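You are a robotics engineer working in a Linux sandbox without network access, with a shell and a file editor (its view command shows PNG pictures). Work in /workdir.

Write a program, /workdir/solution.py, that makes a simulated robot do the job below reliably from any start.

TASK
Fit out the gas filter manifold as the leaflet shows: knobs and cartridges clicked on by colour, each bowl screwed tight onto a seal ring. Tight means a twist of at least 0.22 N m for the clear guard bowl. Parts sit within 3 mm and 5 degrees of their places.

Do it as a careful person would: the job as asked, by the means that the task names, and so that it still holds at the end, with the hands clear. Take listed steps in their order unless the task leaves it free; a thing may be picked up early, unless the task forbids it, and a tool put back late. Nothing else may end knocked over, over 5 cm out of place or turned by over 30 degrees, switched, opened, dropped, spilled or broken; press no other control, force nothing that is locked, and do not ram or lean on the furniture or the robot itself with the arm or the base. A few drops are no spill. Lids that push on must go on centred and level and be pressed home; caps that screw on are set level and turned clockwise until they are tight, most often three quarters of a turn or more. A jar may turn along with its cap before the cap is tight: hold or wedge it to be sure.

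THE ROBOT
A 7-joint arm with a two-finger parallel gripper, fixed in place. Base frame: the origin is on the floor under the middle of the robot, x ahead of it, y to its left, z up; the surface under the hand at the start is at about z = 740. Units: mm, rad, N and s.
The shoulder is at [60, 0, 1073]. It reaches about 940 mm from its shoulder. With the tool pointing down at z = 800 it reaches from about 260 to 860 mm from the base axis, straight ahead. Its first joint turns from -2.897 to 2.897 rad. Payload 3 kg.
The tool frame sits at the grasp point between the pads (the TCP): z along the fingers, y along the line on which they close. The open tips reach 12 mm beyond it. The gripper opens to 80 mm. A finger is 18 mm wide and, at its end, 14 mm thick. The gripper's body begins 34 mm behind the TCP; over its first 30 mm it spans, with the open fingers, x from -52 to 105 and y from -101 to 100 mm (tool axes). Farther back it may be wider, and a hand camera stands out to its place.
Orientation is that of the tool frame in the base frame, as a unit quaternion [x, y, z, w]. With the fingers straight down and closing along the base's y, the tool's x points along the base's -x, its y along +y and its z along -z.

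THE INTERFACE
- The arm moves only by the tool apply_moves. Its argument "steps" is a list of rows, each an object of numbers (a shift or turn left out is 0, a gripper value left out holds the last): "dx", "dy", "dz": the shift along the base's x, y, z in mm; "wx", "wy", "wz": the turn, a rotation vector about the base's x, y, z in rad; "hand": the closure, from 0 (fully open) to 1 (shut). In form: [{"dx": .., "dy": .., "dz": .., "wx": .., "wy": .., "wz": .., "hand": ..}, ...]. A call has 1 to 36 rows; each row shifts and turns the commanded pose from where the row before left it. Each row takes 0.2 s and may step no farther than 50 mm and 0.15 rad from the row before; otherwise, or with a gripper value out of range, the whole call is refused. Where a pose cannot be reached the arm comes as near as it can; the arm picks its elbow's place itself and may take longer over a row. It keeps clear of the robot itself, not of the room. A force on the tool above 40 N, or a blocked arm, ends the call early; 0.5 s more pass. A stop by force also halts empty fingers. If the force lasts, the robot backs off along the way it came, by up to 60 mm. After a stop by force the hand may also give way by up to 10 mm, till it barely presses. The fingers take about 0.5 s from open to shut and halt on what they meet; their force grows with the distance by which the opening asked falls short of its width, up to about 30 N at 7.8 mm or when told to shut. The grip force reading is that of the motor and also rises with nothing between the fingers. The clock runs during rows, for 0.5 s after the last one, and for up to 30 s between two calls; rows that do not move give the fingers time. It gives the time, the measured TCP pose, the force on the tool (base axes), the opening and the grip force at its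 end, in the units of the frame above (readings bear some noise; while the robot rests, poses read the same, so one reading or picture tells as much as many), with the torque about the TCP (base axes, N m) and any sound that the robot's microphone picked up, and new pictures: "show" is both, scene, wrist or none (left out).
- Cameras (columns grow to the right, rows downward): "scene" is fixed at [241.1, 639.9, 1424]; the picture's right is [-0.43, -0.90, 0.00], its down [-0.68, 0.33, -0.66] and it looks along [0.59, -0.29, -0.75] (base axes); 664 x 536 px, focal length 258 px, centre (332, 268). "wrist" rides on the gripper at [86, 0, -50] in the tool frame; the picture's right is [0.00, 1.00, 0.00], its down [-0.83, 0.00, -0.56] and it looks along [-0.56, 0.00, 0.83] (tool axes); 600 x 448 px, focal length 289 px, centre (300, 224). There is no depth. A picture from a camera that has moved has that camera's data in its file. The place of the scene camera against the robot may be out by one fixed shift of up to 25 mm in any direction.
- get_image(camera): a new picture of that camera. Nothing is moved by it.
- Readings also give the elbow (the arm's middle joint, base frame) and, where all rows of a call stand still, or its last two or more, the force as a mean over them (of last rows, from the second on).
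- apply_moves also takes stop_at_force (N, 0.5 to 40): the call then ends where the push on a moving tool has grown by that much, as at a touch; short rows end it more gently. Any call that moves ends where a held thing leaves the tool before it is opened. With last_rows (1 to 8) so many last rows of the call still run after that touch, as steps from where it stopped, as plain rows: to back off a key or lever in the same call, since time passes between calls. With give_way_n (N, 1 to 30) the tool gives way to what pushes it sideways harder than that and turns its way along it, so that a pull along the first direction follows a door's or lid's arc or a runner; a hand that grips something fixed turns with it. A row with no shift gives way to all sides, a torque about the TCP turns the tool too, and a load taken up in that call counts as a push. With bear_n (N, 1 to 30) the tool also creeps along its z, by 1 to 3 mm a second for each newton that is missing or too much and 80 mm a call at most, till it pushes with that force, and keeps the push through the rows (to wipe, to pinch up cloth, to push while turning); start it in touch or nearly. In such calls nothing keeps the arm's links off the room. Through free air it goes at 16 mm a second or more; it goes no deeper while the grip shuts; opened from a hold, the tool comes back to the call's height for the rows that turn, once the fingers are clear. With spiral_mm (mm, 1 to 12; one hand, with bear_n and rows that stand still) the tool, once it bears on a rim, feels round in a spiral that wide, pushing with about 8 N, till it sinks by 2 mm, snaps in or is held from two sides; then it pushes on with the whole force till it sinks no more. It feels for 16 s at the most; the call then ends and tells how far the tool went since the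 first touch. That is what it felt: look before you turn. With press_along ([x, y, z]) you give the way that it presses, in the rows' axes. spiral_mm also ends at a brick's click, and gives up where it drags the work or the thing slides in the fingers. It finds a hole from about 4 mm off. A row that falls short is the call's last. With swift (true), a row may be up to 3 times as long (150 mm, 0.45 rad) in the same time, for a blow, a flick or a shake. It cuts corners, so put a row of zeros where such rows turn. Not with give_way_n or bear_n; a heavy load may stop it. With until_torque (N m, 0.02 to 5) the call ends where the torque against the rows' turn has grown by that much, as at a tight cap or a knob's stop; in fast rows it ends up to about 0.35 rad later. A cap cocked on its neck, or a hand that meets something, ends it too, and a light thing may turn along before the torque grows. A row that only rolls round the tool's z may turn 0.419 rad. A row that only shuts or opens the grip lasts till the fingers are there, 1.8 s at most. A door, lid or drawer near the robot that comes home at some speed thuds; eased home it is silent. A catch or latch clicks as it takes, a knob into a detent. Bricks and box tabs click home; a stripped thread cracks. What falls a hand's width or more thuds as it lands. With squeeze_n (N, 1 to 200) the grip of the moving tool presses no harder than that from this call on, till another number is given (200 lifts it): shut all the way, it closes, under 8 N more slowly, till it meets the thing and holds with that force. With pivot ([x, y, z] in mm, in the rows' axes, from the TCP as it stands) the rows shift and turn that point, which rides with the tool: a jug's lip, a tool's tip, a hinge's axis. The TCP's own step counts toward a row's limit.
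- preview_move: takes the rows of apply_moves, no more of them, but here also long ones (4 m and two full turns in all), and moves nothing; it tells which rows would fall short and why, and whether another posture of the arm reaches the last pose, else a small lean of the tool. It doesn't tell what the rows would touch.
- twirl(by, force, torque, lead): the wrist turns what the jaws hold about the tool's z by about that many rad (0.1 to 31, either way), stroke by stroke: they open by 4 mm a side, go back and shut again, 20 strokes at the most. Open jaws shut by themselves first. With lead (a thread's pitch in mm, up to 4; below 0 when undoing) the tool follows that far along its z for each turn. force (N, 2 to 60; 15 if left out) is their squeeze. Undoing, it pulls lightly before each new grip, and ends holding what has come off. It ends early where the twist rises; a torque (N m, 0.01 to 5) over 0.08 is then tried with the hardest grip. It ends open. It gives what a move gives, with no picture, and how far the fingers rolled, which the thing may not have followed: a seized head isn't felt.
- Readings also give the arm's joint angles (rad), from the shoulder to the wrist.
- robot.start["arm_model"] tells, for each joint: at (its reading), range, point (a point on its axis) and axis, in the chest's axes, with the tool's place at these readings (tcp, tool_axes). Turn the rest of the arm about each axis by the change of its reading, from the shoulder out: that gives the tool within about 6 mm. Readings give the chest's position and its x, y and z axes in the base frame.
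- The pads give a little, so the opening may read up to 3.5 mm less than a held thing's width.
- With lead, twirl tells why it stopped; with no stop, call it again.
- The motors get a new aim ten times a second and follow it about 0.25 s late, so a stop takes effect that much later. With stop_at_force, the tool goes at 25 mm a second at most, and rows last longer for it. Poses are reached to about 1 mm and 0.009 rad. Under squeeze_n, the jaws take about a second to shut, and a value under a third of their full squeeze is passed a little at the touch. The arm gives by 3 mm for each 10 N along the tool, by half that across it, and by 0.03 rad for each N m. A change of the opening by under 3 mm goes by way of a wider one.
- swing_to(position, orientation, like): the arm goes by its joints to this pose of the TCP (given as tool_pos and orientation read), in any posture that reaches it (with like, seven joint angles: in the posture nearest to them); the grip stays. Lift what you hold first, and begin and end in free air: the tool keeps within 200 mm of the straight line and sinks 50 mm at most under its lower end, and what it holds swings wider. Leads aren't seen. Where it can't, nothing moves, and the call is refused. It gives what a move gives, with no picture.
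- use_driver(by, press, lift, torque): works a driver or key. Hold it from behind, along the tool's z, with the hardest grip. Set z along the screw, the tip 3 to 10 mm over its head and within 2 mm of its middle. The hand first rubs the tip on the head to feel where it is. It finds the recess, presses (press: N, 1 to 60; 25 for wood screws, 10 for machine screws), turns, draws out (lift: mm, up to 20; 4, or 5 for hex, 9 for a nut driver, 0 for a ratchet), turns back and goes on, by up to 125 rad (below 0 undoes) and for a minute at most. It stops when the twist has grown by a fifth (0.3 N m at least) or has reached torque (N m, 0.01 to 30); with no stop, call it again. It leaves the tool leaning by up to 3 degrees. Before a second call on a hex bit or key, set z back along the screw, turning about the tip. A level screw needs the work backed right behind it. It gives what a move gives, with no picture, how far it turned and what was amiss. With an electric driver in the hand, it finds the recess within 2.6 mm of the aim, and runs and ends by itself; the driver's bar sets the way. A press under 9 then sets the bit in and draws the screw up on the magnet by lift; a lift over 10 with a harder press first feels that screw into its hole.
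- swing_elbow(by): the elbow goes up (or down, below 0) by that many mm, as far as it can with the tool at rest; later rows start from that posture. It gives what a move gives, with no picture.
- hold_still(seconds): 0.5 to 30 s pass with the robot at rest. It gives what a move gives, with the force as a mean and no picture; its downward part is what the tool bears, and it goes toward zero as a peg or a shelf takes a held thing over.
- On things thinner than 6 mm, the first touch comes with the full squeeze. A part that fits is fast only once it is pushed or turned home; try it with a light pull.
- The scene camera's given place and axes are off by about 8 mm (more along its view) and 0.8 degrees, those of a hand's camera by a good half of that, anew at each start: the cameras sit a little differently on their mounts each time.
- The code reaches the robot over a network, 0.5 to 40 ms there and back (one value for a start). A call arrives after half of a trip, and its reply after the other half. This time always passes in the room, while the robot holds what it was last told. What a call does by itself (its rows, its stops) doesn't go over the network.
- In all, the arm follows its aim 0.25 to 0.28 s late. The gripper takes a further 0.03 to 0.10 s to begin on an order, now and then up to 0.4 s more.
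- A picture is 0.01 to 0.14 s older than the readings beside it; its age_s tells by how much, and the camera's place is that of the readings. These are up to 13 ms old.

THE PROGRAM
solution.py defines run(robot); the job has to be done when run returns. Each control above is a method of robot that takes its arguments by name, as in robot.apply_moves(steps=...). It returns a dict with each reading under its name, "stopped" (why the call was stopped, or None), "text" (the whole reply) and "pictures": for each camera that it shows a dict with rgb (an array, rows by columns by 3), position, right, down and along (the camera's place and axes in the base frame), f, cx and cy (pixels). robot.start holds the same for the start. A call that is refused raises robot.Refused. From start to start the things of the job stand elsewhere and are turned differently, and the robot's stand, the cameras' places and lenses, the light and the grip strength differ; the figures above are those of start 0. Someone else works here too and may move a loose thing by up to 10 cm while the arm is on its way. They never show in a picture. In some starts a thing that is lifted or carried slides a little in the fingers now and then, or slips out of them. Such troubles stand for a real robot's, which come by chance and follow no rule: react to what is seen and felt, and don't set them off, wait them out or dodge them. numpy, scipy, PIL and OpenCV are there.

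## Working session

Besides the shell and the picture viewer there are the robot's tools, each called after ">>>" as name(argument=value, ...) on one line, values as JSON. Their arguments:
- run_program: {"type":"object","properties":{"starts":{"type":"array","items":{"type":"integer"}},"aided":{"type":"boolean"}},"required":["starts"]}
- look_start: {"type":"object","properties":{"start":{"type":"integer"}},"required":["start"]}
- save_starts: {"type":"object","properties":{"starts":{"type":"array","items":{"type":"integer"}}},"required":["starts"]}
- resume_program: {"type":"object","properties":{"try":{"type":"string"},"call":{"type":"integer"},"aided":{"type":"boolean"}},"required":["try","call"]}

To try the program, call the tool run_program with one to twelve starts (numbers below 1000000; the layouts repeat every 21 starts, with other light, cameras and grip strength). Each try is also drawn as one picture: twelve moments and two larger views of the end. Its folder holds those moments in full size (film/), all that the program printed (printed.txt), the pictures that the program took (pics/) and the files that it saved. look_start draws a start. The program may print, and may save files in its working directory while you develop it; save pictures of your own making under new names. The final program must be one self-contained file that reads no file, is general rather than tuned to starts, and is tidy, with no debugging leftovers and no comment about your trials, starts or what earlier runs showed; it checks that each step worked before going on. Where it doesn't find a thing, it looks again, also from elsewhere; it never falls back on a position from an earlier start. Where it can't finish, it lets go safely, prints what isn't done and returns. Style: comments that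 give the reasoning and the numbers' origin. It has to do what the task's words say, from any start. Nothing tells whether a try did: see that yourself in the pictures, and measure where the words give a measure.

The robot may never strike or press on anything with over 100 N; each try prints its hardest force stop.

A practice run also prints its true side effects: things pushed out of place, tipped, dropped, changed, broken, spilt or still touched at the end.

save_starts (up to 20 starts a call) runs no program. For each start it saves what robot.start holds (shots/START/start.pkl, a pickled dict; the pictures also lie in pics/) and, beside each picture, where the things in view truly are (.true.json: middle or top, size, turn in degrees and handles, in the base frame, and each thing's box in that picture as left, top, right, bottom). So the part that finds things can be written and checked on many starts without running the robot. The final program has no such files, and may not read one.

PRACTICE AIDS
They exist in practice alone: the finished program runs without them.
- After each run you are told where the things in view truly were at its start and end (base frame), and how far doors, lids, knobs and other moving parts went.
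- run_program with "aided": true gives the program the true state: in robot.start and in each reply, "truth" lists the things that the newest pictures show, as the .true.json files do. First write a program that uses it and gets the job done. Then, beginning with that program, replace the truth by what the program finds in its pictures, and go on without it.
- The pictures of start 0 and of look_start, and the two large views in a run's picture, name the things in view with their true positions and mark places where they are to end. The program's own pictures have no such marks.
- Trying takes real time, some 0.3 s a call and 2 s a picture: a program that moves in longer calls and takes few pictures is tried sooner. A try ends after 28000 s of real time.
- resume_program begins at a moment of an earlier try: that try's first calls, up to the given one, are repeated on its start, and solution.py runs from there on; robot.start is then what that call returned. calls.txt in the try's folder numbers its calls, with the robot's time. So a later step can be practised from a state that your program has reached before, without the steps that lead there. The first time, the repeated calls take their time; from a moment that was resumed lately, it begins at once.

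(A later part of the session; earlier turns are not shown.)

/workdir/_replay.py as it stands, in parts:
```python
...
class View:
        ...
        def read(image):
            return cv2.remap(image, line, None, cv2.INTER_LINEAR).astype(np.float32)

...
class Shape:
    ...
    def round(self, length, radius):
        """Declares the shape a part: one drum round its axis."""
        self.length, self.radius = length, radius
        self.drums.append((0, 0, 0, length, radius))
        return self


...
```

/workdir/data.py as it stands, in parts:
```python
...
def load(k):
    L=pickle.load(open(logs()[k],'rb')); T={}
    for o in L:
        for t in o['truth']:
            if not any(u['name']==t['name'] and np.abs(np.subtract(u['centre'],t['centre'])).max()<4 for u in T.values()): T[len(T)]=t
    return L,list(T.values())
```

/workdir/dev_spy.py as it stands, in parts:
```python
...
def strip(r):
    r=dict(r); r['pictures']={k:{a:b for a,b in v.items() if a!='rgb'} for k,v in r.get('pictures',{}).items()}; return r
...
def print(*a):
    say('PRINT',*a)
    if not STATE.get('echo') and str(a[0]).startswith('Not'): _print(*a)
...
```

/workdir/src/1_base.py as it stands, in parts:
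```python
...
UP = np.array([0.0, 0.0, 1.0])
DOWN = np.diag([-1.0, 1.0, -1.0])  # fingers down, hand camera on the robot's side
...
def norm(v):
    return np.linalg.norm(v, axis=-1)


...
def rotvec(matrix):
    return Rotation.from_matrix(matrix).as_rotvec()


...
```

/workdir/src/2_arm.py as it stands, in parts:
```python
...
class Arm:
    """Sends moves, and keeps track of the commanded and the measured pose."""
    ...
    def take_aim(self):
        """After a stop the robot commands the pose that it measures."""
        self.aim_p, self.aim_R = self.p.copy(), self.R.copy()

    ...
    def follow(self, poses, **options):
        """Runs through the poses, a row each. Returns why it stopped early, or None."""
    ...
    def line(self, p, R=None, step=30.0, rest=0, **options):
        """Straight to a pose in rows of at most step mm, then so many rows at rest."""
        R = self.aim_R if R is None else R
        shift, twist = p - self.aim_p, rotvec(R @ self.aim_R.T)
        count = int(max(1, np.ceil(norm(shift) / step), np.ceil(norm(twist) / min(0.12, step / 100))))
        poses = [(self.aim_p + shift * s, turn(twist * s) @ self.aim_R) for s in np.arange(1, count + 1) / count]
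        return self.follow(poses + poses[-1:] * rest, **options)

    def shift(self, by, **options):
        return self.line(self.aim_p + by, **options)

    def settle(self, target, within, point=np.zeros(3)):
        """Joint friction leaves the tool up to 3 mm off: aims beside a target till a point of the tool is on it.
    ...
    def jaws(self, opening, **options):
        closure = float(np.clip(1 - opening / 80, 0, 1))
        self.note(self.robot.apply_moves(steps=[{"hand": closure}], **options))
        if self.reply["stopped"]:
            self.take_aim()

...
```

```bash
cd /workdir; grep -n "ring" runs/015_start2/notes.txt | head -5; awk '/PICK ring/{f=1} f' runs/015_start2/notes.txt | cut -c1-190 | head -90
```

```text
54:[ 135    204] PICK ring [-78.0, 236.0, 20.0] slant -15 [-0.5, 0.0, 13.1] R579 out0.0 sd-0.3 roll1.6
56:[ 144    216]   like ring 0.85 err [0.2, 0.1, 0.0] tilt 0.00 / 0
57:[ 146    220]   like ring 0.86 err [0.0, 0.1, 0.0] tilt 0.00 / 0
58:[ 149    226]   held ring w 40.90 [-1.1, 0.0, 13.5] err [-0.1, -0.4, -2.7] tilt 0.30 / 2
62:[ 157    238]   held ring w 40.90 [-1.1, 0.0, 13.5] err [0.3, 0.3, -2.1] tilt 0.10 / 2
[ 135    204] PICK ring [-78.0, 236.0, 20.0] slant -15 [-0.5, 0.0, 13.1] R579 out0.0 sd-0.3 roll1.6
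[ 140    212] swing
[ 144    216]   like ring 0.85 err [0.2, 0.1, 0.0] tilt 0.00 / 0
[ 146    220]   like ring 0.86 err [0.0, 0.1, 0.0] tilt 0.00 / 0
[ 149    226]   held ring w 40.90 [-1.1, 0.0, 13.5] err [-0.1, -0.4, -2.7] tilt 0.30 / 2
[ 150    227]  gripped w 40.90 grip [-1.1, 0.0, 13.5]
[ 150    227] GOAL seat [24.0, -88.0, 28.0] 0
[ 155    236] swing
[ 157    238]   held ring w 40.90 [-1.1, 0.0, 13.5] err [0.3, 0.3, -2.1] tilt 0.10 / 2
[ 157    238]   manifold moved [-0.3, 0.0, 0.0] share 0.64 err [-0.4, 0.4, 0.0]
[ 159    240]   held ring w 40.90 [-1.1, 0.0, 13.5] err [-0.2, 0.1, -2.3] tilt 0.10 / 2
[ 159    240]   manifold moved [0.1, 0.1, 0.0] share 0.50 err [-0.2, 0.5, 0.0]
[ 165    246]   insert miss [0.3, -0.4, 0.3]
[ 166    249] stop apply_moves stopped in row 12: the force on the tool changed by as much as was ask [0.6, -0.2, 1.1] z 787.30
[ 166    249]   above 8.00
[ 169    252]   manifold moved [0.0, -0.2, 0.0] share 0.75 err [-0.2, 0.3, 0.0]
[ 169    252] SEATED ring err [-0.3, 0.5, -6.0] tilt 0.00 / 15
[ 169    252] PICK ring [-78.0, 310.0, 20.0] slant 0 [0.0, 0.0, 13.2] R632 out0.0 sd0.0 roll1.0
[ 174    260] swing
[ 177    262]   like ring 0.80 err [-0.1, 0.3, 0.0] tilt 0.00 / 0
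[ 179    266]   like ring 0.83 err [-0.1, 0.4, 0.0] tilt 0.00 / 0
[ 185    274]   held ring w 40.90 [-0.4, -0.0, 12.9] err [-0.2, 0.4, -0.8] tilt 0.10 / 1
[ 186    276]  gripped w 40.90 grip [-0.4, -0.0, 12.9]
[ 186    276] GOAL seat [24.0, 0.0, 28.0] 0
[ 190    282]   held ring w 40.90 [-0.4, -0.0, 12.9] err [0.7, 0.5, -1.1] tilt 0.50 / 1
[ 190    282]   manifold moved [-0.0, 0.1, 0.0] share 0.66 err [-0.2, 0.3, 0.0]
[ 192    284]   held ring w 40.90 [-0.4, -0.0, 12.9] err [0.4, -0.3, -0.4] tilt 0.30 / 1
[ 192    284]   manifold moved [0.1, 0.2, 0.0] share 0.44 err [-0.1, 0.5, 0.0]
[ 194    286]   insert miss [0.2, -0.2, -0.1]
[ 195    289] stop apply_moves stopped in row 10: the force on the tool changed by as much as was ask [0.8, -0.6, -1.4] z 787.50
[ 195    289]   above 8.60
[ 196    290] PRINT Trying again: the ring did not go onto its seat.
[ 196    290] GOAL seat [24.0, 0.0, 28.0] 0
[ 200    294]   held ring w 40.90 [-0.4, -0.0, 12.9] err [-0.0, -0.3, -1.2] tilt 0.20 / 1
[ 200    294]   manifold moved [0.4, 0.0, 0.0] share 0.66 err [0.2, 0.5, 0.0]
[ 202    296]   held ring w 40.90 [-0.4, -0.0, 12.9] err [0.5, -0.1, -0.8] tilt 0.20 / 1
[ 202    296]   manifold moved [-0.1, 0.1, 0.0] share 0.54 err [0.1, 0.6, 0.0]
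[ 208    302]   insert miss [-0.5, 0.0, 0.5]
[ 209    304] stop apply_moves stopped in row 11: the force on the tool changed by as much as was ask [0.8, 0.4, 1.0] z 788.40
[ 209    304]   above 9.50
[ 210    306] PRINT Trying again: the ring did not go onto its seat.
[ 210    306] GOAL seat [24.0, -0.0, 28.0] 0
[ 214    309]   held ring w 40.90 [-0.4, -0.0, 12.9] err [0.7, -0.2, -0.7] tilt 0.30 / 0
[ 214    309]   manifold moved [-0.4, -0.3, 0.0] share 0.64 err [-0.3, 0.4, 0.0]
[ 217    312]   held ring w 40.90 [-0.4, -0.0, 12.9] err [0.9, 0.2, -1.0] tilt 0.30 / 0
[ 217    312]   manifold moved [0.0, 0.1, 0.0] share 0.51 err [-0.3, 0.5, 0.0]
[ 218    314]   insert miss [0.0, -0.1, 0.4]
[ 219    317] stop apply_moves stopped in row 16: the force on the tool changed by as much as was ask [1.2, 0.3, -0.8] z 781.60
[ 219    317]   above 2.70
[ 222    321]   manifold moved [0.1, -0.0, 0.0] share 0.70 err [-0.2, 0.4, 0.0]
[ 222    321] SEATED ring err [-1.3, 0.4, 0.0] tilt 0.00 / 0
[ 222    321] PICK ring [-78.0, 384.0, 20.0] slant 0 [0.0, 0.0, 13.2] R689 out0.0 sd0.0 roll-0.1
[ 227    327]   like ring 0.87 err [0.3, 0.6, 0.0] tilt 0.00 / 0
[ 229    331]   like ring 0.91 err [0.2, 0.6, 0.0] tilt 0.00 / 0
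[ 235    338]   held ring w 41.00 [-0.2, 0.0, 13.6] err [0.4, 0.6, -1.3] tilt 0.10 / 1
[ 236    340]  gripped w 41.00 grip [-0.2, 0.0, 13.6]
[ 236    340] GOAL seat [24.0, 88.0, 28.0] 0
[ 240    345]   held ring w 41.00 [-0.2, 0.0, 13.6] err [0.3, 0.3, -1.4] tilt 0.10 / 1
[ 240    345]   manifold moved [-0.0, 0.0, 0.0] share 0.69 err [-0.2, 0.5, 0.0]
[ 243    350]   held ring w 41.00 [-0.2, 0.0, 13.6] err [0.7, -0.1, -1.7] tilt 0.10 / 1
[ 243    350]   manifold moved [0.1, 0.4, 0.0] share 0.41 err [-0.1, 0.8, 0.0]
[ 249    356]   insert miss [-0.7, -0.4, -0.6]
[ 250    358] stop apply_moves stopped in row 10: the force on the tool changed by as much as was ask [-0.7, 0.2, 1.2] z 789.10
[ 250    358]   above 9.50
[ 251    360] PRINT Trying again: the ring did not go onto its seat.
[ 251    360] GOAL seat [24.0, 88.0, 28.0] 0
[ 255    363]   held ring w 41.00 [-0.2, 0.0, 13.6] err [0.9, -0.1, -0.7] tilt 0.30 / 1
[ 255    363]   manifold moved [-0.3, -0.4, 0.0] share 0.60 err [-0.4, 0.4, 0.0]
[ 258    368]   held ring w 41.00 [-0.2, 0.0, 13.6] err [1.0, 0.1, -0.9] tilt 0.30 / 1
[ 258    368]   manifold moved [0.5, 0.3, 0.0] share 0.52 err [0.1, 0.8, 0.0]
[ 261    370]   insert miss [0.0, 0.0, -0.4]
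[ 262    373] stop apply_moves stopped in row 10: the force on the tool changed by as much as was ask [-0.1, -0.1, 1.3] z 788.50
[ 262    373]   above 8.90
[ 263    374] PRINT Trying again: the ring did not go onto its seat.
[ 263    374] GOAL seat [24.0, 88.0, 28.0] 0
[ 267    378]   held ring w 41.00 [-0.2, 0.0, 13.6] err [1.0, 0.2, -1.0] tilt 0.30 / 1
[ 267    378]   manifold moved [-0.2, -0.1, 0.0] share 0.65 err [-0.1, 0.7, 0.0]
[ 271    383]   held ring w 41.00 [-0.2, 0.0, 13.6] err [0.4, 0.4, -1.0] tilt 0.20 / 1
[ 271    383]   manifold moved [0.1, 0.1, 0.0] share 0.54 err [-0.1, 0.8, 0.0]
[ 277    389]   insert miss [1.1, -0.7, -0.2]
[ 278    392] stop apply_moves stopped in row 11: the force on the tool changed by as much as was ask [0.2, 0.4, -0.1] z 788.30
[ 278    392]   above 8.70
[ 279    393] PRINT Trying again: the ring did not go onto its seat.
[ 279    393] GOAL seat [24.0, 88.0, 28.0] 0
[ 283    396]   held ring w 41.00 [-0.2, 0.0, 13.6] err [0.1, 0.3, -1.0] tilt 0.30 / 1
[ 283    396]   manifold moved [-0.1, -0.1, 0.0] share 0.66 err [-0.1, 0.6, 0.0]
[ 286    401]   held ring w 41.00 [-0.2, 0.0, 13.6] err [0.6, -0.4, -1.1] tilt 0.30 / 1
[ 286    401]   manifold moved [0.0, 0.1, 0.0] share 0.58 err [-0.1, 0.7, 0.0]
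[ 289    404]   insert miss [-0.3, -0.0, -0.3]
[ 290    406] stop apply_moves stopped in row 7: the force on the tool changed by as much as was aske [-0.4, 0.8, -0.2] z 790.20
```

View /workdir/runs/015_start10/film.png

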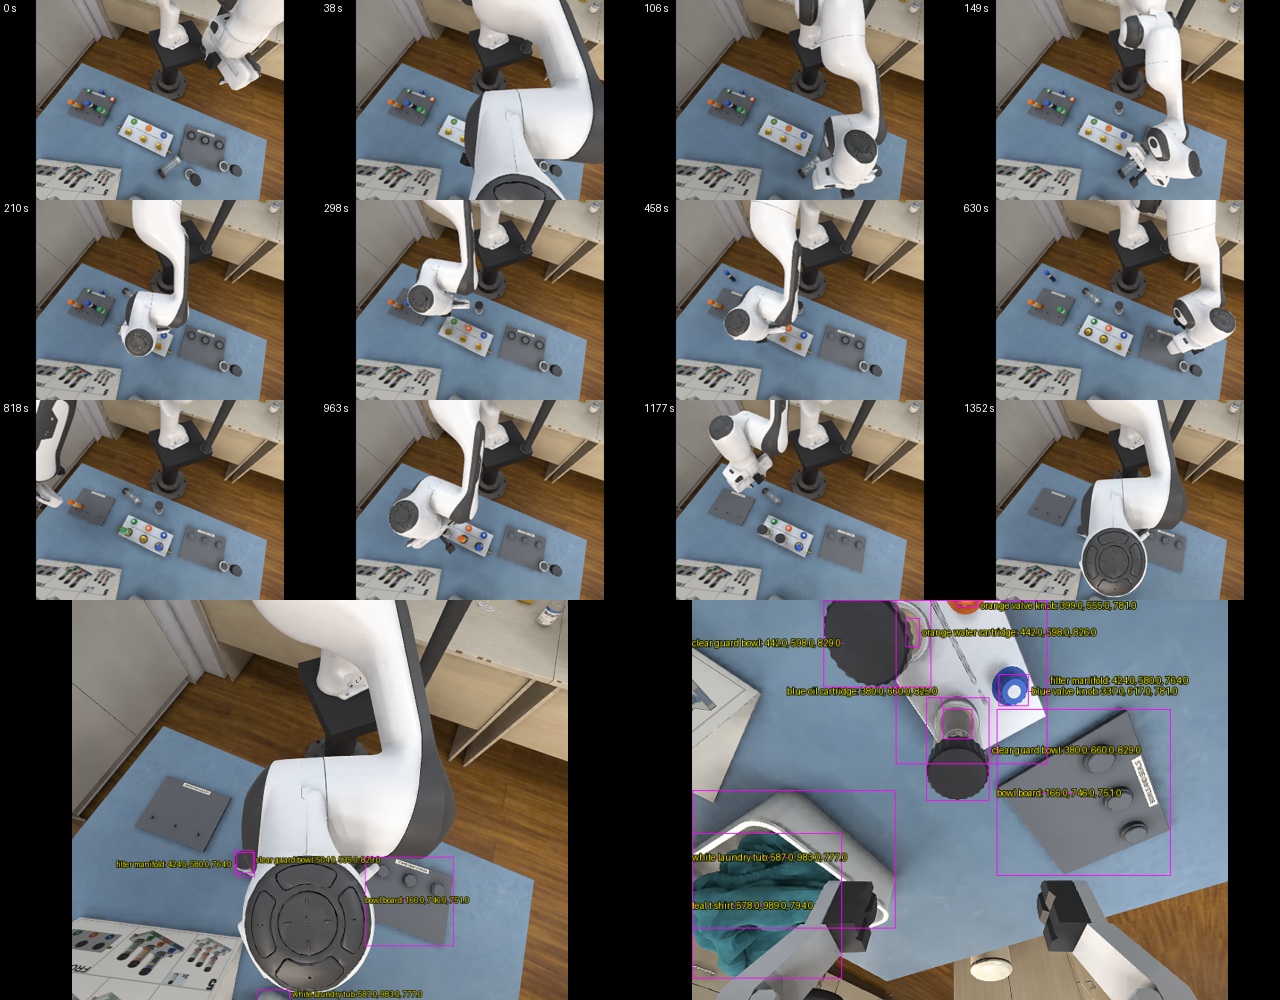

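```bash
cd /workdir && grep -h "END real" runs/015_*/notes.txt; cat > t_ring.py <<'E'
import pickle,sys,numpy as np,re
from scipy.spatial.transform import Rotation
for d in sys.argv[1:]:
    L=pickle.load(open(d+'/log.pkl','rb')); N=open(d+'/notes.txt').read().splitlines()
    kind=None
    for i,l in enumerate(N):
        if 'PICK' in l: kind=l.split('PICK')[1].split('[')[0].strip()
        if 'insert miss' in l and 'ring' in kind:
            n=int(l[1:5]); a,b=L[n][2],L[n+1][2]
            k=max(j for j in range(n) if isinstance(L[j][2],dict) and L[j][2].get('pictures'))
            r=L[k][2]; T=r['truth']; p=np.array(r['tool_pos']); R=Rotation.from_quat(r['orientation']).as_matrix()
            t=min((t for t in T if 'ring' in t['name']),key=lambda t:np.linalg.norm(p-t['centre'])); g=(np.array(t['centre'])-p)@R
            m=[t for t in T if 'manifold' in t['name']][0]
            def at(x): return np.array(x['tool_pos'])+Rotation.from_quat(x['orientation']).as_matrix()@g
            ya=np.radians(m['turn']+90) if 'turn' in m else 0
            M=Rotation.from_rotvec([0,0,ya]).as_matrix()
            def rel(x):
                v=(at(x)-m['centre'])@M-[24,0,4]; v[1]-=88*round(v[1]/88); return np.round(v,1)
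            print(d[-7:],n,'true before',rel(a),'after',rel(b),'tool y in m',np.round(R[:,1]@M,1),t['tilt'],N[i+2][-12:])
print(m, b['text'][:600])
E
python3 t_ring.py runs/015_start2 runs/015_start5 runs/015_start10
```

```text
[ 783   1352] END real 2098.09
[ 373    506] END real 749.24
[ 410    538] END real 785.95
_start2 165 true before [ 0.2  0.  18.6] after [ 0.  -0.  10.3] tool y in m [0. 1. 0.] 2   above 8.00
_start2 194 true before [-0.4  0.6 16.3] after [0.4 0.5 9. ] tool y in m [-0.3  1.   0. ] 1   above 8.60
_start2 208 true before [-0.9  0.8 17.3] after [-0.2  0.8 10.3] tool y in m [-0.  1. -0.] 1   above 9.50
_start2 218 true before [-1.1  0.1 17.4] after [-0.2 -0.2  3.7] tool y in m [-0.2  1.   0. ] 0   above 2.70
_start2 249 true before [-1.6  0.6 17.1] after [-0.8  0.9 11.2] tool y in m [ 0.  1. -0.] 1   above 9.50
_start2 261 true before [-1.1  0.7 16.5] after [-0.3  0.7  9.8] tool y in m [-0.  1.  0.] 1   above 8.90
_start2 277 true before [ 0.4 -0.2 16.8] after [0.5 0.4 9.7] tool y in m [-0.  1. -0.] 1   above 8.70
_start2 289 true before [-1.3  1.1 16.8] after [-1.5  2.3 11.7] tool y in m [-0.  1.  0.] 1  above 10.60
_start2 299 true before [-0.5  0.7 17.2] after [ 0.3  1.1 10.5] tool y in m [-0.  1.  0.] 1   above 9.20
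_start2 315 true before [-0.5  0.6 17.6] after [ 0.1  0.8 10.9] tool y in m [-0.  1. -0.] 1   above 9.30
_start2 329 true before [-1.   1.7 16. ] after [-0.9  1.7 10.6] tool y in m [-0.  1. -0.] 1   above 9.70
_start2 340 true before [-1.   0.6 17.5] after [-0.2  1.   9.8] tool y in m [-0.3  1.   0. ] 1   above 8.70
_start2 355 true before [-1.  -0.1 17.9] after [-0.2  0.  10.9] tool y in m [-0.3  1.   0. ] 1   above 9.10
_start2 371 true before [-0.6  1.4 16.3] after [-1.6  1.1 11.5] tool y in m [-0.3  1.   0. ] 1  above 10.50
_start5 190 true before [55.5 41.7 17.4] after [55.8 42.  10.3] tool y in m [-0.9  0.5  0. ] 2   above 8.90
_start5 205 true before [53.8 43.  18.3] after [55.  42.4 10.9] tool y in m [-0.7  0.7 -0. ] 2   above 9.10
_start5 220 true before [54.3 42.  17.5] after [54.5 42.6 10.7] tool y in m [-0.7  0.7 -0. ] 2   above 9.60
_start5 230 true before [55.  42.5 18.2] after [55.9 43.4  9.8] tool y in m [-0.7  0.7 -0. ] 2   above 8.20
_start5 242 true before [55.5 41.4 17.8] after [54.7 41.  12. ] tool y in m [-0.7  0.7  0. ] 2  above 10.30
_start5 254 true before [54.1 41.7 14.4] after [54.3 41.5  9. ] tool y in m [-0.7  0.7 -0. ] 1  above 10.10
_start5 268 true before [54.4 43.5 14.6] after [55.1 42.8  8.7] tool y in m [-0.7  0.7 -0. ] 5   above 9.80
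_start5 283 true before [55.6 42.2 15.3] after [55.7 42.6  6.5] tool y in m [-0.7  0.7  0. ] 6   above 7.40
_start5 315 true before [-6.7 17.  18. ] after [-6.1 17.1  9.8] tool y in m [-1.   0.3  0. ] 2   above 8.10
_start5 330 true before [-7.  17.2 17.5] after [-6.6 18.1 11.2] tool y in m [-0.9  0.5 -0. ] 2   above 9.30
_start5 344 true before [-6.6 17.4 17.8] after [-6.6 18.1 10.7] tool y in m [-0.9  0.5 -0. ] 2   above 9.60
_start5 359 true before [-7.2 16.8 16.8] after [-6.6 17.3 10. ] tool y in m [-0.9  0.5 -0. ] 2   above 9.20
_start5 373 true before [-7.7 17.8 17. ] after [-7.  17.9  1.4] tool y in m [-1.   0.3  0. ] 2  above -0.50
_start5 408 true before [-69.2  -9.   17.6] after [-68.7  -8.9  10.4] tool y in m [-1.   0.3  0. ] 2   above 8.50
start10 313 true before [54.6 41.7 18.2] after [54.6 42.1 10.4] tool y in m [-1.   0.2 -0. ] 2   above 8.10
start10 323 true before [55.3 42.1 18.5] after [55.  42.3 11.4] tool y in m [-0.5  0.9  0. ] 3   above 9.50
start10 337 true before [54.3 42.1 17.2] after [54.6 41.8 10.2] tool y in m [-0.7  0.7  0. ] 2   above 8.50
start10 351 true before [53.7 41.2 18.3] after [54.  40.9 11.1] tool y in m [-0.7  0.7 -0. ] 3   above 9.60
start10 362 true before [54.1 42.  18.4] after [54.4 42.3 10.2] tool y in m [-0.7  0.7 -0. ] 3   above 8.40
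start10 377 true before [54.7 42.2 18.4] after [55.  42.4  9.6] tool y in m [-0.7  0.7  0. ] 3   above 7.30
start10 408 true before [-8.  15.8 17.9] after [-9.3 16.7 13. ] tool y in m [-0.9  0.5  0. ] 5  above 11.40
start10 423 true before [-8.8 17.6 19.3] after [-7.1 17.4 13. ] tool y in m [-0.9  0.5  0. ] 5  above 10.40
start10 438 true before [-7.7 16.1 17.4] after [-6.8 16.5  6.2] tool y in m [-0.9  0.5  0. ] 5   above 4.20
start10 468 true before [-70.   -9.   17.3] after [-68.6  -8.4   2.2] tool y in m [-1.   0.2 -0. ] 1   above 0.61
{'name': 'filter manifold', 'centre': [424.0, 580.0, 764.0], 'size': [310.0, 115.0, 48.0], 'yaw': -45.0, 'tilt': 0, 'foot_top_z': [740.0, 788.0]} t: 657.0
tool_pos: [378.9, 657.1, 780.2]
orientation: [-0.608, 0.783, 0.08, 0.104]
contact_force: [0.0, 0.5, -0.1]
ft_torque: [0.0, 0.05, -0.01]
gripper_width: 41.3
gripper_force: 24.1
joint angles: [1.023, 0.873, 0.101, 1.623, -0.044, 0.391, -0.204]
elbow: [208.7, 257.4, 1213.1]
joints allow a turn about the tool's z of: [2.793, -4.014]
chest position: [-0.1, 0.1, 1073.0]
chest axes: [[1.0, 0.0, 0.0], [0.0, 1.0, 0.0], [0.0, 0.0, 1.0]]
stopped in row 18: the force on the tool changed by as much as was asked; the commanded pose now lies on the row's line, as far along as the tool got
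```

```bash
cd /workdir && for d in runs/006_start2 runs/007_start2 runs/008_start2; do echo $d; wc -l $d/calls.txt; grep -n -i "ring" $d/solution.py | head -8; done; head -5 runs/015_start2/calls.txt | cut -c1-200; sed -n 160,168p runs/015_start2/calls.txt | cut -c1-200; awk '/PICK green cart|PICK blue cart|PICK orange cart/{f=1} f' runs/015_start10/notes.txt | grep -v "like\|swing" | cut -c1-170 | tail -120
```

```text
runs/006_start2
121 runs/006_start2/calls.txt
50:    probe([584,160,793],DOWN,20,14); release(); truth('ring')
runs/007_start2
104 runs/007_start2/calls.txt
runs/008_start2
46 runs/008_start2/calls.txt
1 1.0 s apply_moves
2 1.7 s apply_moves
3 3.6 s preview_move
4 4.7 s apply_moves
5 5.4 s apply_moves
160 241.5 s apply_moves
161 242.4 s apply_moves
162 243.3 s apply_moves
163 244.2 s apply_moves
164 245.1 s apply_moves
165 246.0 s apply_moves
166 248.8 s apply_moves
167 249.8 s apply_moves
168 251.7 s apply_moves
[ 553    768]   manifold moved [0.0, 0.0, 0.0] share 0.78 err [-0.5, -0.9, 0.0]
[ 559    774]   insert miss [-0.1, -0.6, -0.5]
[ 560    777] stop apply_moves stopped in row 11: the force on the tool changed by as much as was ask [0.3, -0.1, 0.0] z 869.80
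[ 560    777]   above 6.10
[ 561    778] PRINT Trying again: the green cartridge did not go onto its seat.
[ 561    778] GOAL seat [24.0, -88.0, 85.0] 0
[ 565    781]   held green cartridge w 25.20 [-1.3, 0.0, 85.7] err [-0.6, -0.1, 0.1] tilt 0.30 / 0
[ 565    781]   manifold moved [0.0, -0.2, 0.0] share 0.79 err [-0.4, -1.1, 0.0]
[ 567    784]   held green cartridge w 25.20 [-1.3, 0.0, 85.7] err [-0.8, -0.2, 0.1] tilt 0.30 / 0
[ 567    784]   manifold moved [0.0, 0.3, 0.0] share 0.82 err [-0.4, -0.8, 0.0]
[ 572    788]   insert miss [0.0, 0.2, -0.6]
[ 573    791] stop apply_moves stopped in row 11: the force on the tool changed by as much as was ask [-0.3, 0.7, -0.4] z 869.90
[ 573    791]   above 6.20
[ 574    793] PRINT Trying again: the green cartridge did not go onto its seat.
[ 574    793] GOAL seat [24.0, -88.0, 85.0] 0
[ 578    796]   held green cartridge w 25.20 [-1.3, 0.0, 85.7] err [-0.2, -1.0, -0.2] tilt 0.10 / 1
[ 578    796]   manifold moved [-0.1, -0.2, 0.0] share 0.77 err [-0.5, -1.0, 0.0]
[ 581    799]   held green cartridge w 25.20 [-1.3, 0.0, 85.7] err [-0.3, 0.1, 0.4] tilt 0.10 / 1
[ 581    799]   manifold moved [-0.0, 0.1, 0.0] share 0.79 err [-0.5, -0.9, 0.0]
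[ 584    802]   insert miss [-0.1, -0.2, -0.2]
[ 585    805] stop apply_moves stopped in row 11: the force on the tool changed by as much as was ask [-0.8, 0.0, -1.6] z 869.60
[ 585    805]   above 5.90
[ 585    805]   above 5.90
[ 586    810] heard snap
[ 586    810] stop apply_moves stopped in row 22: the force on the tool changed by as much as was ask [1.8, 2.6, 0.3] z 863.70
[ 589    814]   manifold moved [0.0, -0.1, 0.0] share 0.79 err [-0.5, -1.0, 0.0]
[ 589    814] SEATED green cartridge err [-1.0, -0.6, -0.5] tilt 0.00 / 0
[ 589    814] PICK orange cartridge [12.0, -411.0, 57.0] slant 0 [0.0, 0.0, 85.0] R729 out0.0 sd0.0 roll0.1
[ 600    830]   held orange cartridge w 25.40 [0.0, -0.0, 85.9] err [-0.8, -0.6, -0.4] tilt 0.10 / 0
[ 601    832]  gripped w 25.40 grip [0.0, -0.0, 85.9]
[ 601    832] GOAL seat [24.0, 0.0, 85.0] 0
[ 605    837]   held orange cartridge w 25.40 [0.0, -0.0, 85.9] err [-0.0, -0.8, 0.1] tilt 0.40 / 1
[ 605    837]   manifold moved [0.5, 0.8, 0.0] share 0.74 err [-0.0, -0.2, 0.0]
[ 608    840]   held orange cartridge w 25.40 [0.0, -0.0, 85.9] err [0.1, -0.3, 0.2] tilt 0.40 / 1
[ 608    840]   manifold moved [-0.1, -0.1, 0.0] share 0.74 err [-0.1, -0.3, 0.0]
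[ 614    846]   insert miss [-0.4, 0.2, 0.9]
[ 615    849] stop apply_moves stopped in row 12: the force on the tool changed by as much as was ask [-0.2, -0.5, -0.4] z 869.90
[ 615    849]   above 6.01
[ 616    851] PRINT Trying again: the orange cartridge did not go onto its seat.
[ 616    851] GOAL seat [24.0, 0.0, 85.0] 0
[ 620    853]   held orange cartridge w 25.40 [0.0, -0.0, 85.9] err [-0.5, -0.5, 0.0] tilt 0.10 / 0
[ 620    853]   manifold moved [0.1, -0.0, 0.0] share 0.77 err [-0.1, -0.3, 0.0]
[ 623    857]   held orange cartridge w 25.40 [0.0, -0.0, 85.9] err [-0.2, -0.8, -0.7] tilt 0.10 / 0
[ 623    857]   manifold moved [-0.0, -0.0, 0.0] share 0.78 err [-0.1, -0.3, 0.0]
[ 629    863]   insert miss [-0.1, 0.5, -0.1]
[ 630    866] stop apply_moves stopped in row 11: the force on the tool changed by as much as was ask [0.4, 0.8, -0.1] z 870.10
[ 630    866]   above 6.20
[ 631    867] PRINT Trying again: the orange cartridge did not go onto its seat.
[ 631    867] GOAL seat [24.0, -0.0, 85.0] 0
[ 635    870]   held orange cartridge w 25.40 [0.0, -0.0, 85.9] err [-0.1, -0.5, -0.2] tilt 0.10 / 0
[ 635    870]   manifold moved [0.0, -0.0, 0.0] share 0.78 err [-0.1, -0.3, 0.0]
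[ 637    872]   held orange cartridge w 25.40 [0.0, -0.0, 85.9] err [-0.4, -0.3, -0.1] tilt 0.10 / 0
[ 637    872]   manifold moved [0.1, -0.0, 0.0] share 0.75 err [0.0, -0.4, 0.0]
[ 639    874]   insert miss [-0.3, -0.1, -0.2]
[ 640    877] stop apply_moves stopped in row 11: the force on the tool changed by as much as was ask [-0.2, 0.9, 0.1] z 869.80
[ 640    877]   above 5.90
[ 640    877]   above 5.90
[ 641    882] heard snap
[ 641    882] stop apply_moves stopped in row 22: the force on the tool changed by as much as was ask [0.5, 0.3, 0.7] z 863.80
[ 644    886]   manifold moved [0.0, 0.2, 0.0] share 0.78 err [0.0, -0.2, 0.0]
[ 644    886] SEATED orange cartridge err [-1.1, -1.3, -0.5] tilt 0.00 / 0
[ 644    886] PICK bowl [-152.0, 11.0, 59.0] slant 0 [0.0, 0.0, 110.0] R540 out0.0 sd0.0 roll-0.0
[ 655    902]   held bowl w 40.00 [-0.9, -0.0, 110.6] err [-0.1, 0.4, -0.4] tilt 0.10 / 0
[ 656    904]  gripped w 40.00 grip [-0.9, -0.0, 110.6]
[ 656    904] GOAL seat [24.0, -88.0, 89.0] 0
[ 660    909]   held bowl w 40.00 [-0.9, -0.0, 110.6] err [0.6, 1.0, 0.5] tilt 0.20 / 0
[ 660    909]   manifold moved [-0.3, -0.5, 0.0] share 0.80 err [-0.2, -0.7, 0.0]
[ 662    915]   held bowl w 40.00 [-0.9, -0.0, 110.6] err [-0.2, 0.9, -0.1] tilt 0.20 / 0
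[ 662    915]   manifold moved [-0.3, -0.0, 0.0] share 0.72 err [-0.5, -0.7, 0.0]
[ 664    917]   insert miss [-0.3, 0.1, 0.3]
[ 665    919] stop apply_moves stopped in row 7: the force on the tool changed by as much as was aske [2.8, 4.8, -3.3] z 886.70
[ 665    919]   above 6.10
[ 669    963] twirl 12.01 5 [503.9, 534.2, 881.8] [-0.01, 0.0, 0.01]
[ 670   1009] stop twirl the twist at the wrist rose to the torque asked for [-0.4, 0.2, -0.4] z 880.50
[ 670   1009] twirl 6.77 5 [504.1, 534.1, 880.5] [0.02, 0.02, 0.0]
[ 672   1011]   manifold moved [0.2, 0.0, 0.0] share 0.81 err [-0.3, 0.3, 0.0]
[ 672   1011] SEATED bowl err [-1.0, 0.6, 0.5] tilt 0.00 / 0
[ 672   1011] PICK bowl [-22.0, 414.0, 69.0] slant 30 [54.0, 0.0, 95.5] R856 out0.5 sd0.0 roll0.1
[ 683   1029]   held bowl w 40.00 [54.8, 0.0, 96.3] err [-0.5, 1.3, -0.6] tilt 0.10 / 0
[ 684   1030]  gripped w 40.00 grip [54.8, 0.0, 96.3]
[ 684   1030] GOAL seat [24.0, 0.0, 89.0] 0
[ 688   1036]   held bowl w 40.00 [54.8, 0.0, 96.3] err [1.6, -0.1, -0.2] tilt 0.30 / 0
[ 688   1036]   manifold moved [-3.4, 3.2, 0.0] share 0.50 err [-3.7, 3.5, 0.0]
[ 691   1043]   held bowl w 40.00 [54.8, 0.0, 96.3] err [0.6, -0.1, -0.3] tilt 0.10 / 1
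[ 691   1043]   manifold moved [3.1, -3.7, 0.0] share 0.75 err [-0.6, -0.2, 0.0]
[ 694   1046]   insert miss [-0.2, -0.0, 0.3]
[ 695   1048] stop apply_moves stopped in row 7: the force on the tool changed by as much as was aske [4.8, 4.0, -2.7] z 886.70
[ 695   1048]   above 5.90
[ 701   1056]   manifold moved [0.7, 0.8, 0.0] share 0.75 err [0.1, -0.4, 0.0]
[ 710   1116] twirl 12.01 6 [441.9, 597.2, 883.4] [-0.02, -0.03, 0.01]
[ 711   1154] stop twirl the twist at the wrist rose to the torque asked for [0.0, -0.6, -0.1] z 881.60
[ 711   1154] twirl 6.72 5 [442.3, 596.9, 881.6] [0.04, 0.02, 0.01]
[ 713   1156]   manifold moved [0.3, 0.5, 0.0] share 0.83 err [0.3, 0.1, 0.0]
[ 713   1156] SEATED bowl err [-1.8, -1.1, 0.5] tilt 0.00 / 0
[ 713   1156] HUNT [-155.0, -178.0, 26.0] ['bowl']
[ 725   1172]  found bowl [-165.0, -175.0, 21.0] False err [-0.8, 0.5, -0.5] tilt 90.80 / 91 missing 0
[ 725   1172] PICK bowl [-165.0, -175.0, 21.0] slant 45 [76.4, 0.0, 78.4] R496 out0.1 sd0.8 roll-1.7
[ 736   1196]   held bowl w 40.20 [76.2, 0.0, 78.7] err [-1.3, -0.8, -0.6] tilt 90.90 / 91
[ 737   1197]  gripped w 40.20 grip [76.2, 0.0, 78.7]
[ 737   1197] GOAL stand [-153.0, -60.0, 59.0] 0
[ 744   1209]   held bowl w 40.20 [76.2, 0.0, 78.7] err [0.1, 0.8, -0.0] tilt 0.10 / 1
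[ 746   1211]   held bowl w 40.20 [76.2, 0.0, 78.7] err [-0.6, 0.5, 0.4] tilt 0.10 / 1
[ 747   1214] stop apply_moves stopped in row 13: the force on the tool changed by as much as was ask [-0.1, 0.2, 0.2] z 849.70
[ 749   1217] PICK bowl [-153.0, -61.0, 59.0] slant 0 [0.0, 0.0, 110.0] R523 out0.0 sd0.0 roll0.1
[ 760   1235]   held bowl w 40.50 [0.4, -0.0, 110.0] err [0.1, 1.1, -0.6] tilt 0.10 / 0
[ 761   1237]  gripped w 40.50 grip [0.4, -0.0, 110.0]
[ 761   1237] GOAL seat [24.0, 88.0, 89.0] 0
[ 765   1241]   held bowl w 40.50 [0.4, -0.0, 110.0] err [0.2, 0.8, 0.2] tilt 0.20 / 0
[ 765   1241]   manifold moved [0.6, 0.1, 0.0] share 0.87 err [0.9, 0.2, 0.0]
[ 768   1248]   held bowl w 40.50 [0.4, -0.0, 110.0] err [-0.5, 0.8, -0.3] tilt 0.20 / 0
[ 768   1248]   manifold moved [-0.3, 0.3, 0.0] share 0.76 err [0.7, 0.5, 0.0]
[ 771   1251]   insert miss [0.2, -0.2, -0.1]
[ 772   1253] stop apply_moves stopped in row 8: the force on the tool changed by as much as was aske [2.1, 5.1, -2.6] z 886.00
[ 772   1253]   above 6.00
[ 779   1309] twirl 12.01 6 [380.0, 659.6, 881.6] [-0.01, 0.02, 0.02]
[ 780   1348] stop twirl the twist at the wrist rose to the torque asked for [-1.1, 0.3, 0.4] z 880.60
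[ 780   1348] twirl 6.95 5 [380.7, 658.5, 880.6] [0.02, -0.02, 0.0]
[ 782   1351]   manifold moved [-0.0, 0.5, 0.0] share 0.73 err [0.7, 1.0, 0.0]
[ 782   1351] SEATED bowl err [-0.8, -0.4, 0.5] tilt 0.00 / 0
[ 783   1352] END real 2098.09
```

```bash
cd /workdir && sed -n 1,60p runs/006_start2/solution.py | cut -c1-200; sed -n 28,50p runs/006_start2/calls.txt; grep -n "ring" runs/006_start2/printed.txt | cut -c1-200 | head
```

```text
import numpy as np, cv2, pickle
from scipy.spatial.transform import Rotation as Rot
DOWN=Rot.from_quat([0,1,0,0]).as_matrix()
def rz(a): return Rot.from_rotvec([0,0,a]).as_matrix()
def rv(v): return Rot.from_rotvec(v).as_matrix()
class Arm:
    def __init__(s,robot):
        s.r=robot; s.take(robot.start)
    def take(s,o):
        s.o=o; s.p=np.array(o['tool_pos'],float); s.R=Rot.from_quat(o['orientation']).as_matrix(); return o
    def go(s,p,R=None,hand=None,step=45,show=None,rest=0,**kw):
        R=s.R if R is None else R
        d=np.array(p,float)-s.p; w=Rot.from_matrix(R@s.R.T).as_rotvec()
        n=int(max(1,np.ceil(np.linalg.norm(d)/step),np.ceil(np.linalg.norm(w)/0.14)))
        row=dict(zip(['dx','dy','dz','wx','wy','wz'],map(float,np.r_[d,w]/n)))
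        if hand is not None: row['hand']=hand
        rows=[row]*n+[{'dx':0}]*rest
        while rows:
            a=dict(kw)
            if show and len(rows)<=36: a['show']=show
            o=s.take(s.r.apply_moves(steps=rows[:36],**a)); rows=rows[36:]
            if o['stopped']: print('STOP',o['stopped']); break
        return o
def brief(tag,o):
    print(tag,o['t'],o['tool_pos'],'F',o['contact_force'],'T',o['ft_torque'],'w',o['gripper_width'],o['gripper_force'],'stop',o['stopped'],{k:v for k,v in o.items() if k not in ('stopped','text','t','
def run(robot):
    a=Arm(robot); log=[]
    def truth(n):
        for t in robot.get_image(camera='wrist')['truth']:
            if n in t['name']: print('   ',t['name'],t['centre'],t['tilt'],t['yaw'],t['foot_top_z'])
    def exact(p,R,**k):
        a.go(p,R,rest=1); 
        for i in range(2):
            o=a.go(p,R,rest=1); brief('exact',o); print(np.round(Rot.from_matrix(a.R@R.T).as_rotvec(),4))
    def pick(p,R,up=950,**k):
        a.go([a.p[0],a.p[1],max(up,a.p[2])]); a.go([p[0],p[1],up],R,hand=0.2); exact(np.add(p,[0,0,30]),R); brief('down',a.go(p,R,rest=1))
        brief('grip',a.take(robot.apply_moves(steps=[{'hand':1}],show='wrist',**k)))
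        brief('up',a.go([p[0],p[1],up],R,show='wrist'))
    def probe(p,R,depth,n):
        a.go([p[0],p[1],a.p[2]],R); exact(p,R); robot.get_image(camera='wrist')
        for i in range(n):
            o=a.take(robot.apply_moves(steps=[{'dz':-depth/n},{'dz':0},{'dz':0}],stop_at_force=25)); brief('probe',o)
            if o['stopped']: break
    def release():
        brief('open',a.take(robot.apply_moves(steps=[{'hand':.2}],show='wrist')))
        a.go(a.p+[0,0,80],show='wrist')
    pick([433,-88,765],DOWN)
    probe([524,160,800],DOWN,20,14); release(); truth('orange valve')
    pick([482,396,768],DOWN)
    probe([584,160,793],DOWN,20,14); release(); truth('ring')
    pick([635,-240,825],rz(-.2)@DOWN,up=980)
    probe([584,160,878],DOWN,24,16); release(); truth('orange water')
    pick([566,396,860],DOWN,up=1020)
    probe([584,160,895],DOWN,14,10); truth('bowl')
    for i in range(2):
        o=a.take(robot.twirl(by=12,force=25,torque=0.3,lead=2)); print(o['text']); truth('bowl')
    a.go(a.p+[0,0,80],show='wrist')
28 32.3 s apply_moves
29 33.3 s apply_moves
30 33.3 s get_image
31 34.2 s apply_moves
32 36.1 s apply_moves
33 37.6 s apply_moves
34 38.6 s apply_moves
35 39.5 s apply_moves
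36 40.4 s apply_moves
37 41.8 s apply_moves
38 43.4 s apply_moves
39 45.2 s apply_moves
40 46.7 s apply_moves
41 47.7 s apply_moves
42 48.6 s apply_moves
43 48.6 s get_image
44 49.7 s apply_moves
45 50.8 s apply_moves
46 52.0 s apply_moves
47 53.1 s apply_moves
48 54.2 s apply_moves
49 55.3 s apply_moves
50 56.4 s apply_moves
55:    black seal ring [482.0, 544.0, 760.0] 0 -90.0 [758.0, 762.0]
56:    black seal ring [482.0, 470.0, 760.0] 0 -90.0 [758.0, 762.0]
57:    black seal ring [585.0, 160.0, 768.0] 0 -90.0 [766.0, 770.0]
```

```bash
cd /workdir && cat > x_ring.py <<'E'
def run(robot):
    arm=Arm(robot); out=[]
    def truth():
        T=robot.get_image(camera='wrist')['truth']
        t=min((t for t in T if 'ring' in t['name']),key=lambda t:norm(arm.p-t['centre'])); m=[t for t in T if 'manifold' in t['name']][0]
        return f"ring-tcp {np.round(t['centre']-arm.p,1)} tilt {t['tilt']} z {t['foot_top_z']} man {m['centre'][:2]} {m['yaw']} w {arm.width}"
    out.append(truth())
    top=np.array([584,160,793.])
    def go(dx,dy):
        arm.line(np.r_[arm.aim_p[:2],794],step=5); arm.line(top+[dx,dy,0],DOWN,step=3,rest=1); arm.settle(top+[dx,dy,0],0.2)
    for F in (4,12):
        for dx,dy in ((0,0),(0,.7),(0,-.7),(0,1.4),(0,-1.4),(1,0),(-1,0),(2,0),(-2,0)):
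            go(dx,dy); a=arm.p.copy()
            arm.shift(-13*UP,step=1,stop_at_force=F)
            out.append(f"F{F} {np.round(a-top,1)} -> {np.round(arm.p-top,1)} {bool(arm.reply['stopped'])}")
        out.append(truth())
    for opt in (dict(bear_n=8,give_way_n=1.5),dict(bear_n=8,spiral_mm=3)):
        for dx,dy in ((0,1.4),(2,0),(-1.5,-1.5),(0,-2.5)):
            go(dx,dy); a=arm.p.copy()
            arm.shift(-13*UP,step=1,stop_at_force=3); b=arm.p.copy(); t=arm.reply['t']
            arm.follow([(arm.aim_p,arm.aim_R)]*(10 if 'give_way_n' in opt else 2),**opt); arm.take_aim()
            out.append(f"{list(opt)[1]} {np.round(a-top,1)} -> {np.round(b-top,1)} -> {np.round(arm.p-top,1)} F {arm.force} dt {arm.reply['t']-t:.1f} rot {np.round(rotvec(arm.R@DOWN.T),3)} {arm.reply['stopped']}")
            out.append('    '+truth())
    out.append(arm.reply['text'][-400:])
    open('out.txt','w').write('\n'.join(out))
E
cat src/1_base.py src/2_arm.py x_ring.py > solution.py
```

```text
(no output)
```

>>> resume_program(try="006_start2", call=42, aided=true)

```text
start 2: the program ran to its end; ended at 335 s after 233 calls; force stops 1, the hardest at 40 N; side effects: gf seal2 is still touched; picture: runs/016_start2/film.png
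truly, at the start (base frame, mm): black seal ring middle [482.0, 544.0, 760.0], turned -90.0 degrees; black seal ring middle [482.0, 470.0, 760.0], turned -90.0 degrees; black seal ring middle [482.0, 396.0, 760.0], turned -90.0 degrees; blue valve knob middle [440.0, -143.0, 758.0], turned 92.0 degrees; blue oil cartridge middle [644.0, -194.0, 787.0], turned -88.0 degrees; clear guard bowl middle [631.0, 533.0, 799.0], turned 157.0 degrees; orange valve knob middle [433.0, -88.0, 758.0], turned -143.0 degrees; orange water cartridge middle [635.0, -240.0, 787.0], turned -116.0 degrees; clear guard bowl middle [655.0, 434.0, 799.0], turned -24.0 degrees; green valve knob middle [504.0, -320.0, 748.0], turned 167.0 degrees; green oxygen cartridge middle [641.0, -85.0, 787.0], turned -102.0 degrees; clear guard bowl middle [566.0, 396.0, 809.0], turned -90.0 degrees; filter manifold middle [560.0, 160.0, 764.0], turned -90.0 degrees; cartridge board middle [465.0, -141.0, 749.0], turned -98.0 degrees
truly, at the end (base frame, mm): black seal ring middle [482.0, 544.0, 760.0], turned -90.0 degrees; black seal ring middle [482.0, 470.0, 760.0], turned -90.0 degrees; black seal ring middle [585.0, 159.0, 775.0], turned -91.0 degrees; blue valve knob middle [441.0, -137.0, 758.0], turned 92.0 degrees; clear guard bowl middle [631.0, 533.0, 799.0], turned 157.0 degrees; orange valve knob middle [433.0, -81.0, 758.0], turned -143.0 degrees; clear guard bowl middle [655.0, 434.0, 799.0], turned -24.0 degrees; green valve knob middle [504.0, -320.0, 748.0], turned 167.0 degrees; clear guard bowl middle [566.0, 396.0, 809.0], turned -90.0 degrees; filter manifold middle [558.0, 159.0, 764.0], turned -90.0 degrees; bowl board middle [520.0, 470.0, 751.0], turned -90.0 degrees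; cartridge board middle [465.0, -141.0, 749.0], turned -98.0 degrees; gas filter leaflet middle [855.0, -77.0, 873.0], turned -88.0 degrees; white laundry tub middle [960.0, 330.0, 777.0], turned -90.0 degrees; teal t-shirt middle [958.0, 341.0, 794.0]
```

```bash
cd /workdir; cat $(ls -td runs/* | head -1)/out.txt
```

```text
ring-tcp [ 0.7  0.1 -8.2] tilt 1 z [784.0, 789.0] man [560.0, 160.0] -90.0 w 42.0
F4 [ 0.2 -0.1 -0.1] -> [  0.6  -0.4 -11.9] False
F4 [-0.1  0.6 -0.1] -> [ 0.7  1.8 -5.7] True
F4 [-0.5 -0.9 -0.2] -> [-0.1 -0.7 -6.9] True
F4 [-0.1  1.5  0.4] -> [ 0.4  1.5 -6.4] True
F4 [-0.1 -0.9  0.2] -> [  0.4  -0.5 -11.9] False
F4 [ 1.3  0.2 -0.8] -> [ 1.1  0.9 -6.4] True
F4 [-0.9  0.  -0.1] -> [ -0.1  -0.1 -12.6] True
F4 [1.9 0.1 0.3] -> [ 2.1 -0.1 -7.7] True
F4 [-2.   0.1  0.4] -> [-2.6 -0.2 -3.5] True
ring-tcp [ 0.6  0.2 -7.5] tilt 5 z [777.0, 786.0] man [560.0, 160.0] -90.0 w 42.0
F12 [ 0.1 -0.5  0.6] -> [  0.1  -0.1 -13.3] False
F12 [-0.4  0.2 -0.8] -> [ -0.1  -0.1 -13.4] False
F12 [-0.9 -0.2  0.4] -> [ -0.1  -0.1 -13.7] False
F12 [-0.1  1.5  0.1] -> [  0.    0.6 -11.3] False
F12 [ 0.6 -0.8 -0.1] -> [  0.3  -0.9 -12.8] False
F12 [ 1.3 -0.6 -0.3] -> [  0.5  -0.3 -12.7] False
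F12 [-0.7 -0.7 -0.2] -> [ -0.2   0.3 -10.9] False
F12 [ 1.6 -0.5  0.6] -> [ 1.5 -0.1 -9.8] False
F12 [-1.7  0.3  0.3] -> [ -0.3   0.  -11. ] False
ring-tcp [ 0.3  0.  -8. ] tilt 2 z [771.0, 777.0] man [560.0, 160.0] -90.0 w 42.0
give_way_n [0.  1.4 0.1] -> [ 0.5  1.3 -4.8] -> [ 1.2  0.  -7.9] F [-0.07 -1.48  6.53] dt 2.5 rot [-0.006  0.    -0.002] None
    ring-tcp [ 0.8  0.  -8.1] tilt 8 z [772.0, 782.0] man [559.0, 160.0] -90.0 w 41.7
give_way_n [2.8 0.1 0.6] -> [ 2.7  0.1 -6.7] -> [ 2.4 -0.3 -9.8] F [-1.23 -1.06  6.73] dt 2.5 rot [-0.01   0.006  0.004] None
    ring-tcp [ 0.6  0.3 -8.2] tilt 18 z [766.0, 784.0] man [559.0, 160.0] -90.0 w 41.7
give_way_n [-1.1 -1.6  0. ] -> [-0.8 -0.6 -3.5] -> [ -1.   -0.8 -10.6] F [-0.99 -0.53  6.3 ] dt 2.5 rot [ 0.004 -0.004  0.004] None
    ring-tcp [ 1.  -0.2 -8.4] tilt 18 z [765.0, 783.0] man [558.0, 159.0] -90.0 w 41.7
give_way_n [-0.3 -2.   0.1] -> [-0.6 -1.6 -5.8] -> [ -0.9  -1.2 -11. ] F [-1.05  1.33  5.77] dt 2.5 rot [ 0.002  0.004 -0.006] None
    ring-tcp [ 0.9  0.2 -8. ] tilt 18 z [766.0, 783.0] man [558.0, 159.0] -90.0 w 41.7
spiral_mm [0.6 1.7 0.3] -> [ 0.9  1.4 -4.6] -> [ -2.1  -0.8 -14.5] F [-0.82 -0.52  6.94] dt 6.9 rot [-0.006 -0.002 -0.002] stopped in row 2: it sank and bears again, or is held from two sides; the commanded pose is now the measured one
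    ring-tcp [ 1.1 -0.2 -7.5] tilt 7 z [766.0, 776.0] man [558.0, 159.0] -90.0 w 41.7
spiral_mm [ 1.8 -0.1 -0.6] -> [ 1.5 -0.1 -6.5] -> [ -0.9  -1.2 -10.7] F [-1.64 -0.26  7.55] dt 8.9 rot [-0.006  0.004  0.006] stopped in row 2: it sank and bears again, or is held from two sides; the commanded pose is now the measured one
    ring-tcp [ 0.9  0.2 -8.3] tilt 18 z [766.0, 783.0] man [558.0, 159.0] -90.0 w 41.7
spiral_mm [-2.  -1.6 -0.2] -> [-1.2 -1.1 -7. ] -> [ -1.6  -0.3 -14.6] F [ 0.17 -0.08  7.34] dt 9.1 rot [0.    0.    0.024] stopped in row 2: it sank and bears again, or is held from two sides; the commanded pose is now the measured one
    ring-tcp [ 0.6  0.3 -7.4] tilt 7 z [766.0, 775.0] man [558.0, 159.0] -90.0 w 41.9
spiral_mm [-0.4 -2.5  0.1] -> [ 0.6 -1.9 -6.8] -> [  0.1  -0.6 -10.2] F [-1.72  0.04  7.48] dt 6.3 rot [-0.002  0.014 -0.004] stopped in row 2: it sank and bears again, or is held from two sides; the commanded pose is now the measured one
    ring-tcp [ 0.9 -0.4 -7.8] tilt 19 z [766.0, 784.0] man [558.0, 159.0] -90.0 w 41.9

elbow: [280.2, 61.5, 1303.6]
joints allow a turn about the tool's z of: [2.443, -4.712]
the tool went since the first touch: [-0.7, 1.1, -2.9]
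chest position: [-0.1, 0.1, 1073.1]
chest axes: [[1.0, 0.0, 0.0001], [0.0, 1.0, 0.0], [-0.0001, 0.0, 1.0]]
stops so far: 1, the hardest at 40 N
stopped in row 2: it sank and bears again, or is held from two sides; the commanded pose is now the measured one
```

```bash
cd /workdir && cat > x_ring.py <<'E'
def run(robot):
    arm=Arm(robot); out=[]
    def truth():
        T=robot.get_image(camera='wrist')['truth']
        t=min((t for t in T if 'ring' in t['name']),key=lambda t:norm(arm.p-t['centre'])); m=[t for t in T if 'manifold' in t['name']][0]
        top[:2]=np.add(m['centre'][:2],[24,0])
        return f"ring-tcp {np.round(t['centre']-arm.p,1)} tilt {t['tilt']} z {t['foot_top_z']} man {m['centre'][:2]} {m['yaw']} w {arm.width}"
    top=np.array([584,160,793.])
    def go(dx,dy):
        arm.line(np.r_[arm.aim_p[:2],794],step=5); arm.line(top+[dx,dy,0],DOWN,step=3,rest=1); arm.settle(top+[dx,dy,0],0.5)
    for dx,dy in ((1,0),(-2,0),(0,1.7),(1.3,-1.3),(-1.5,-1.5),(2,0),(-1.5,1.5),(-3,0)):
        go(dx,dy); a=arm.p.copy(); c=arm.aim_p.copy()
        k=np.arange(26); path=c+np.c_[1.7*np.cos(k*np.pi/4),1.7*np.sin(k*np.pi/4),-2.5-0.375*k]
        s1=arm.follow([(p,arm.aim_R) for p in path],stop_at_force=20); b=arm.p.copy(); f=arm.force; row=arm.reply['text'][-160:-100] if s1 else ''
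        s2=arm.line(c-17*UP,step=1,stop_at_force=6)
        out.append(f"{np.round(a-top,1)} -> {np.round(b-top,1)} F {f} {row} -> {np.round(arm.p-top,1)} {bool(s2)}")
        out.append('    '+truth())
    arm.jaws(56); arm.shift(40*UP); out.append(truth())
    open('out.txt','w').write('\n'.join(out))
E
cat src/1_base.py src/2_arm.py x_ring.py > solution.py
```

```text
(no output)
```

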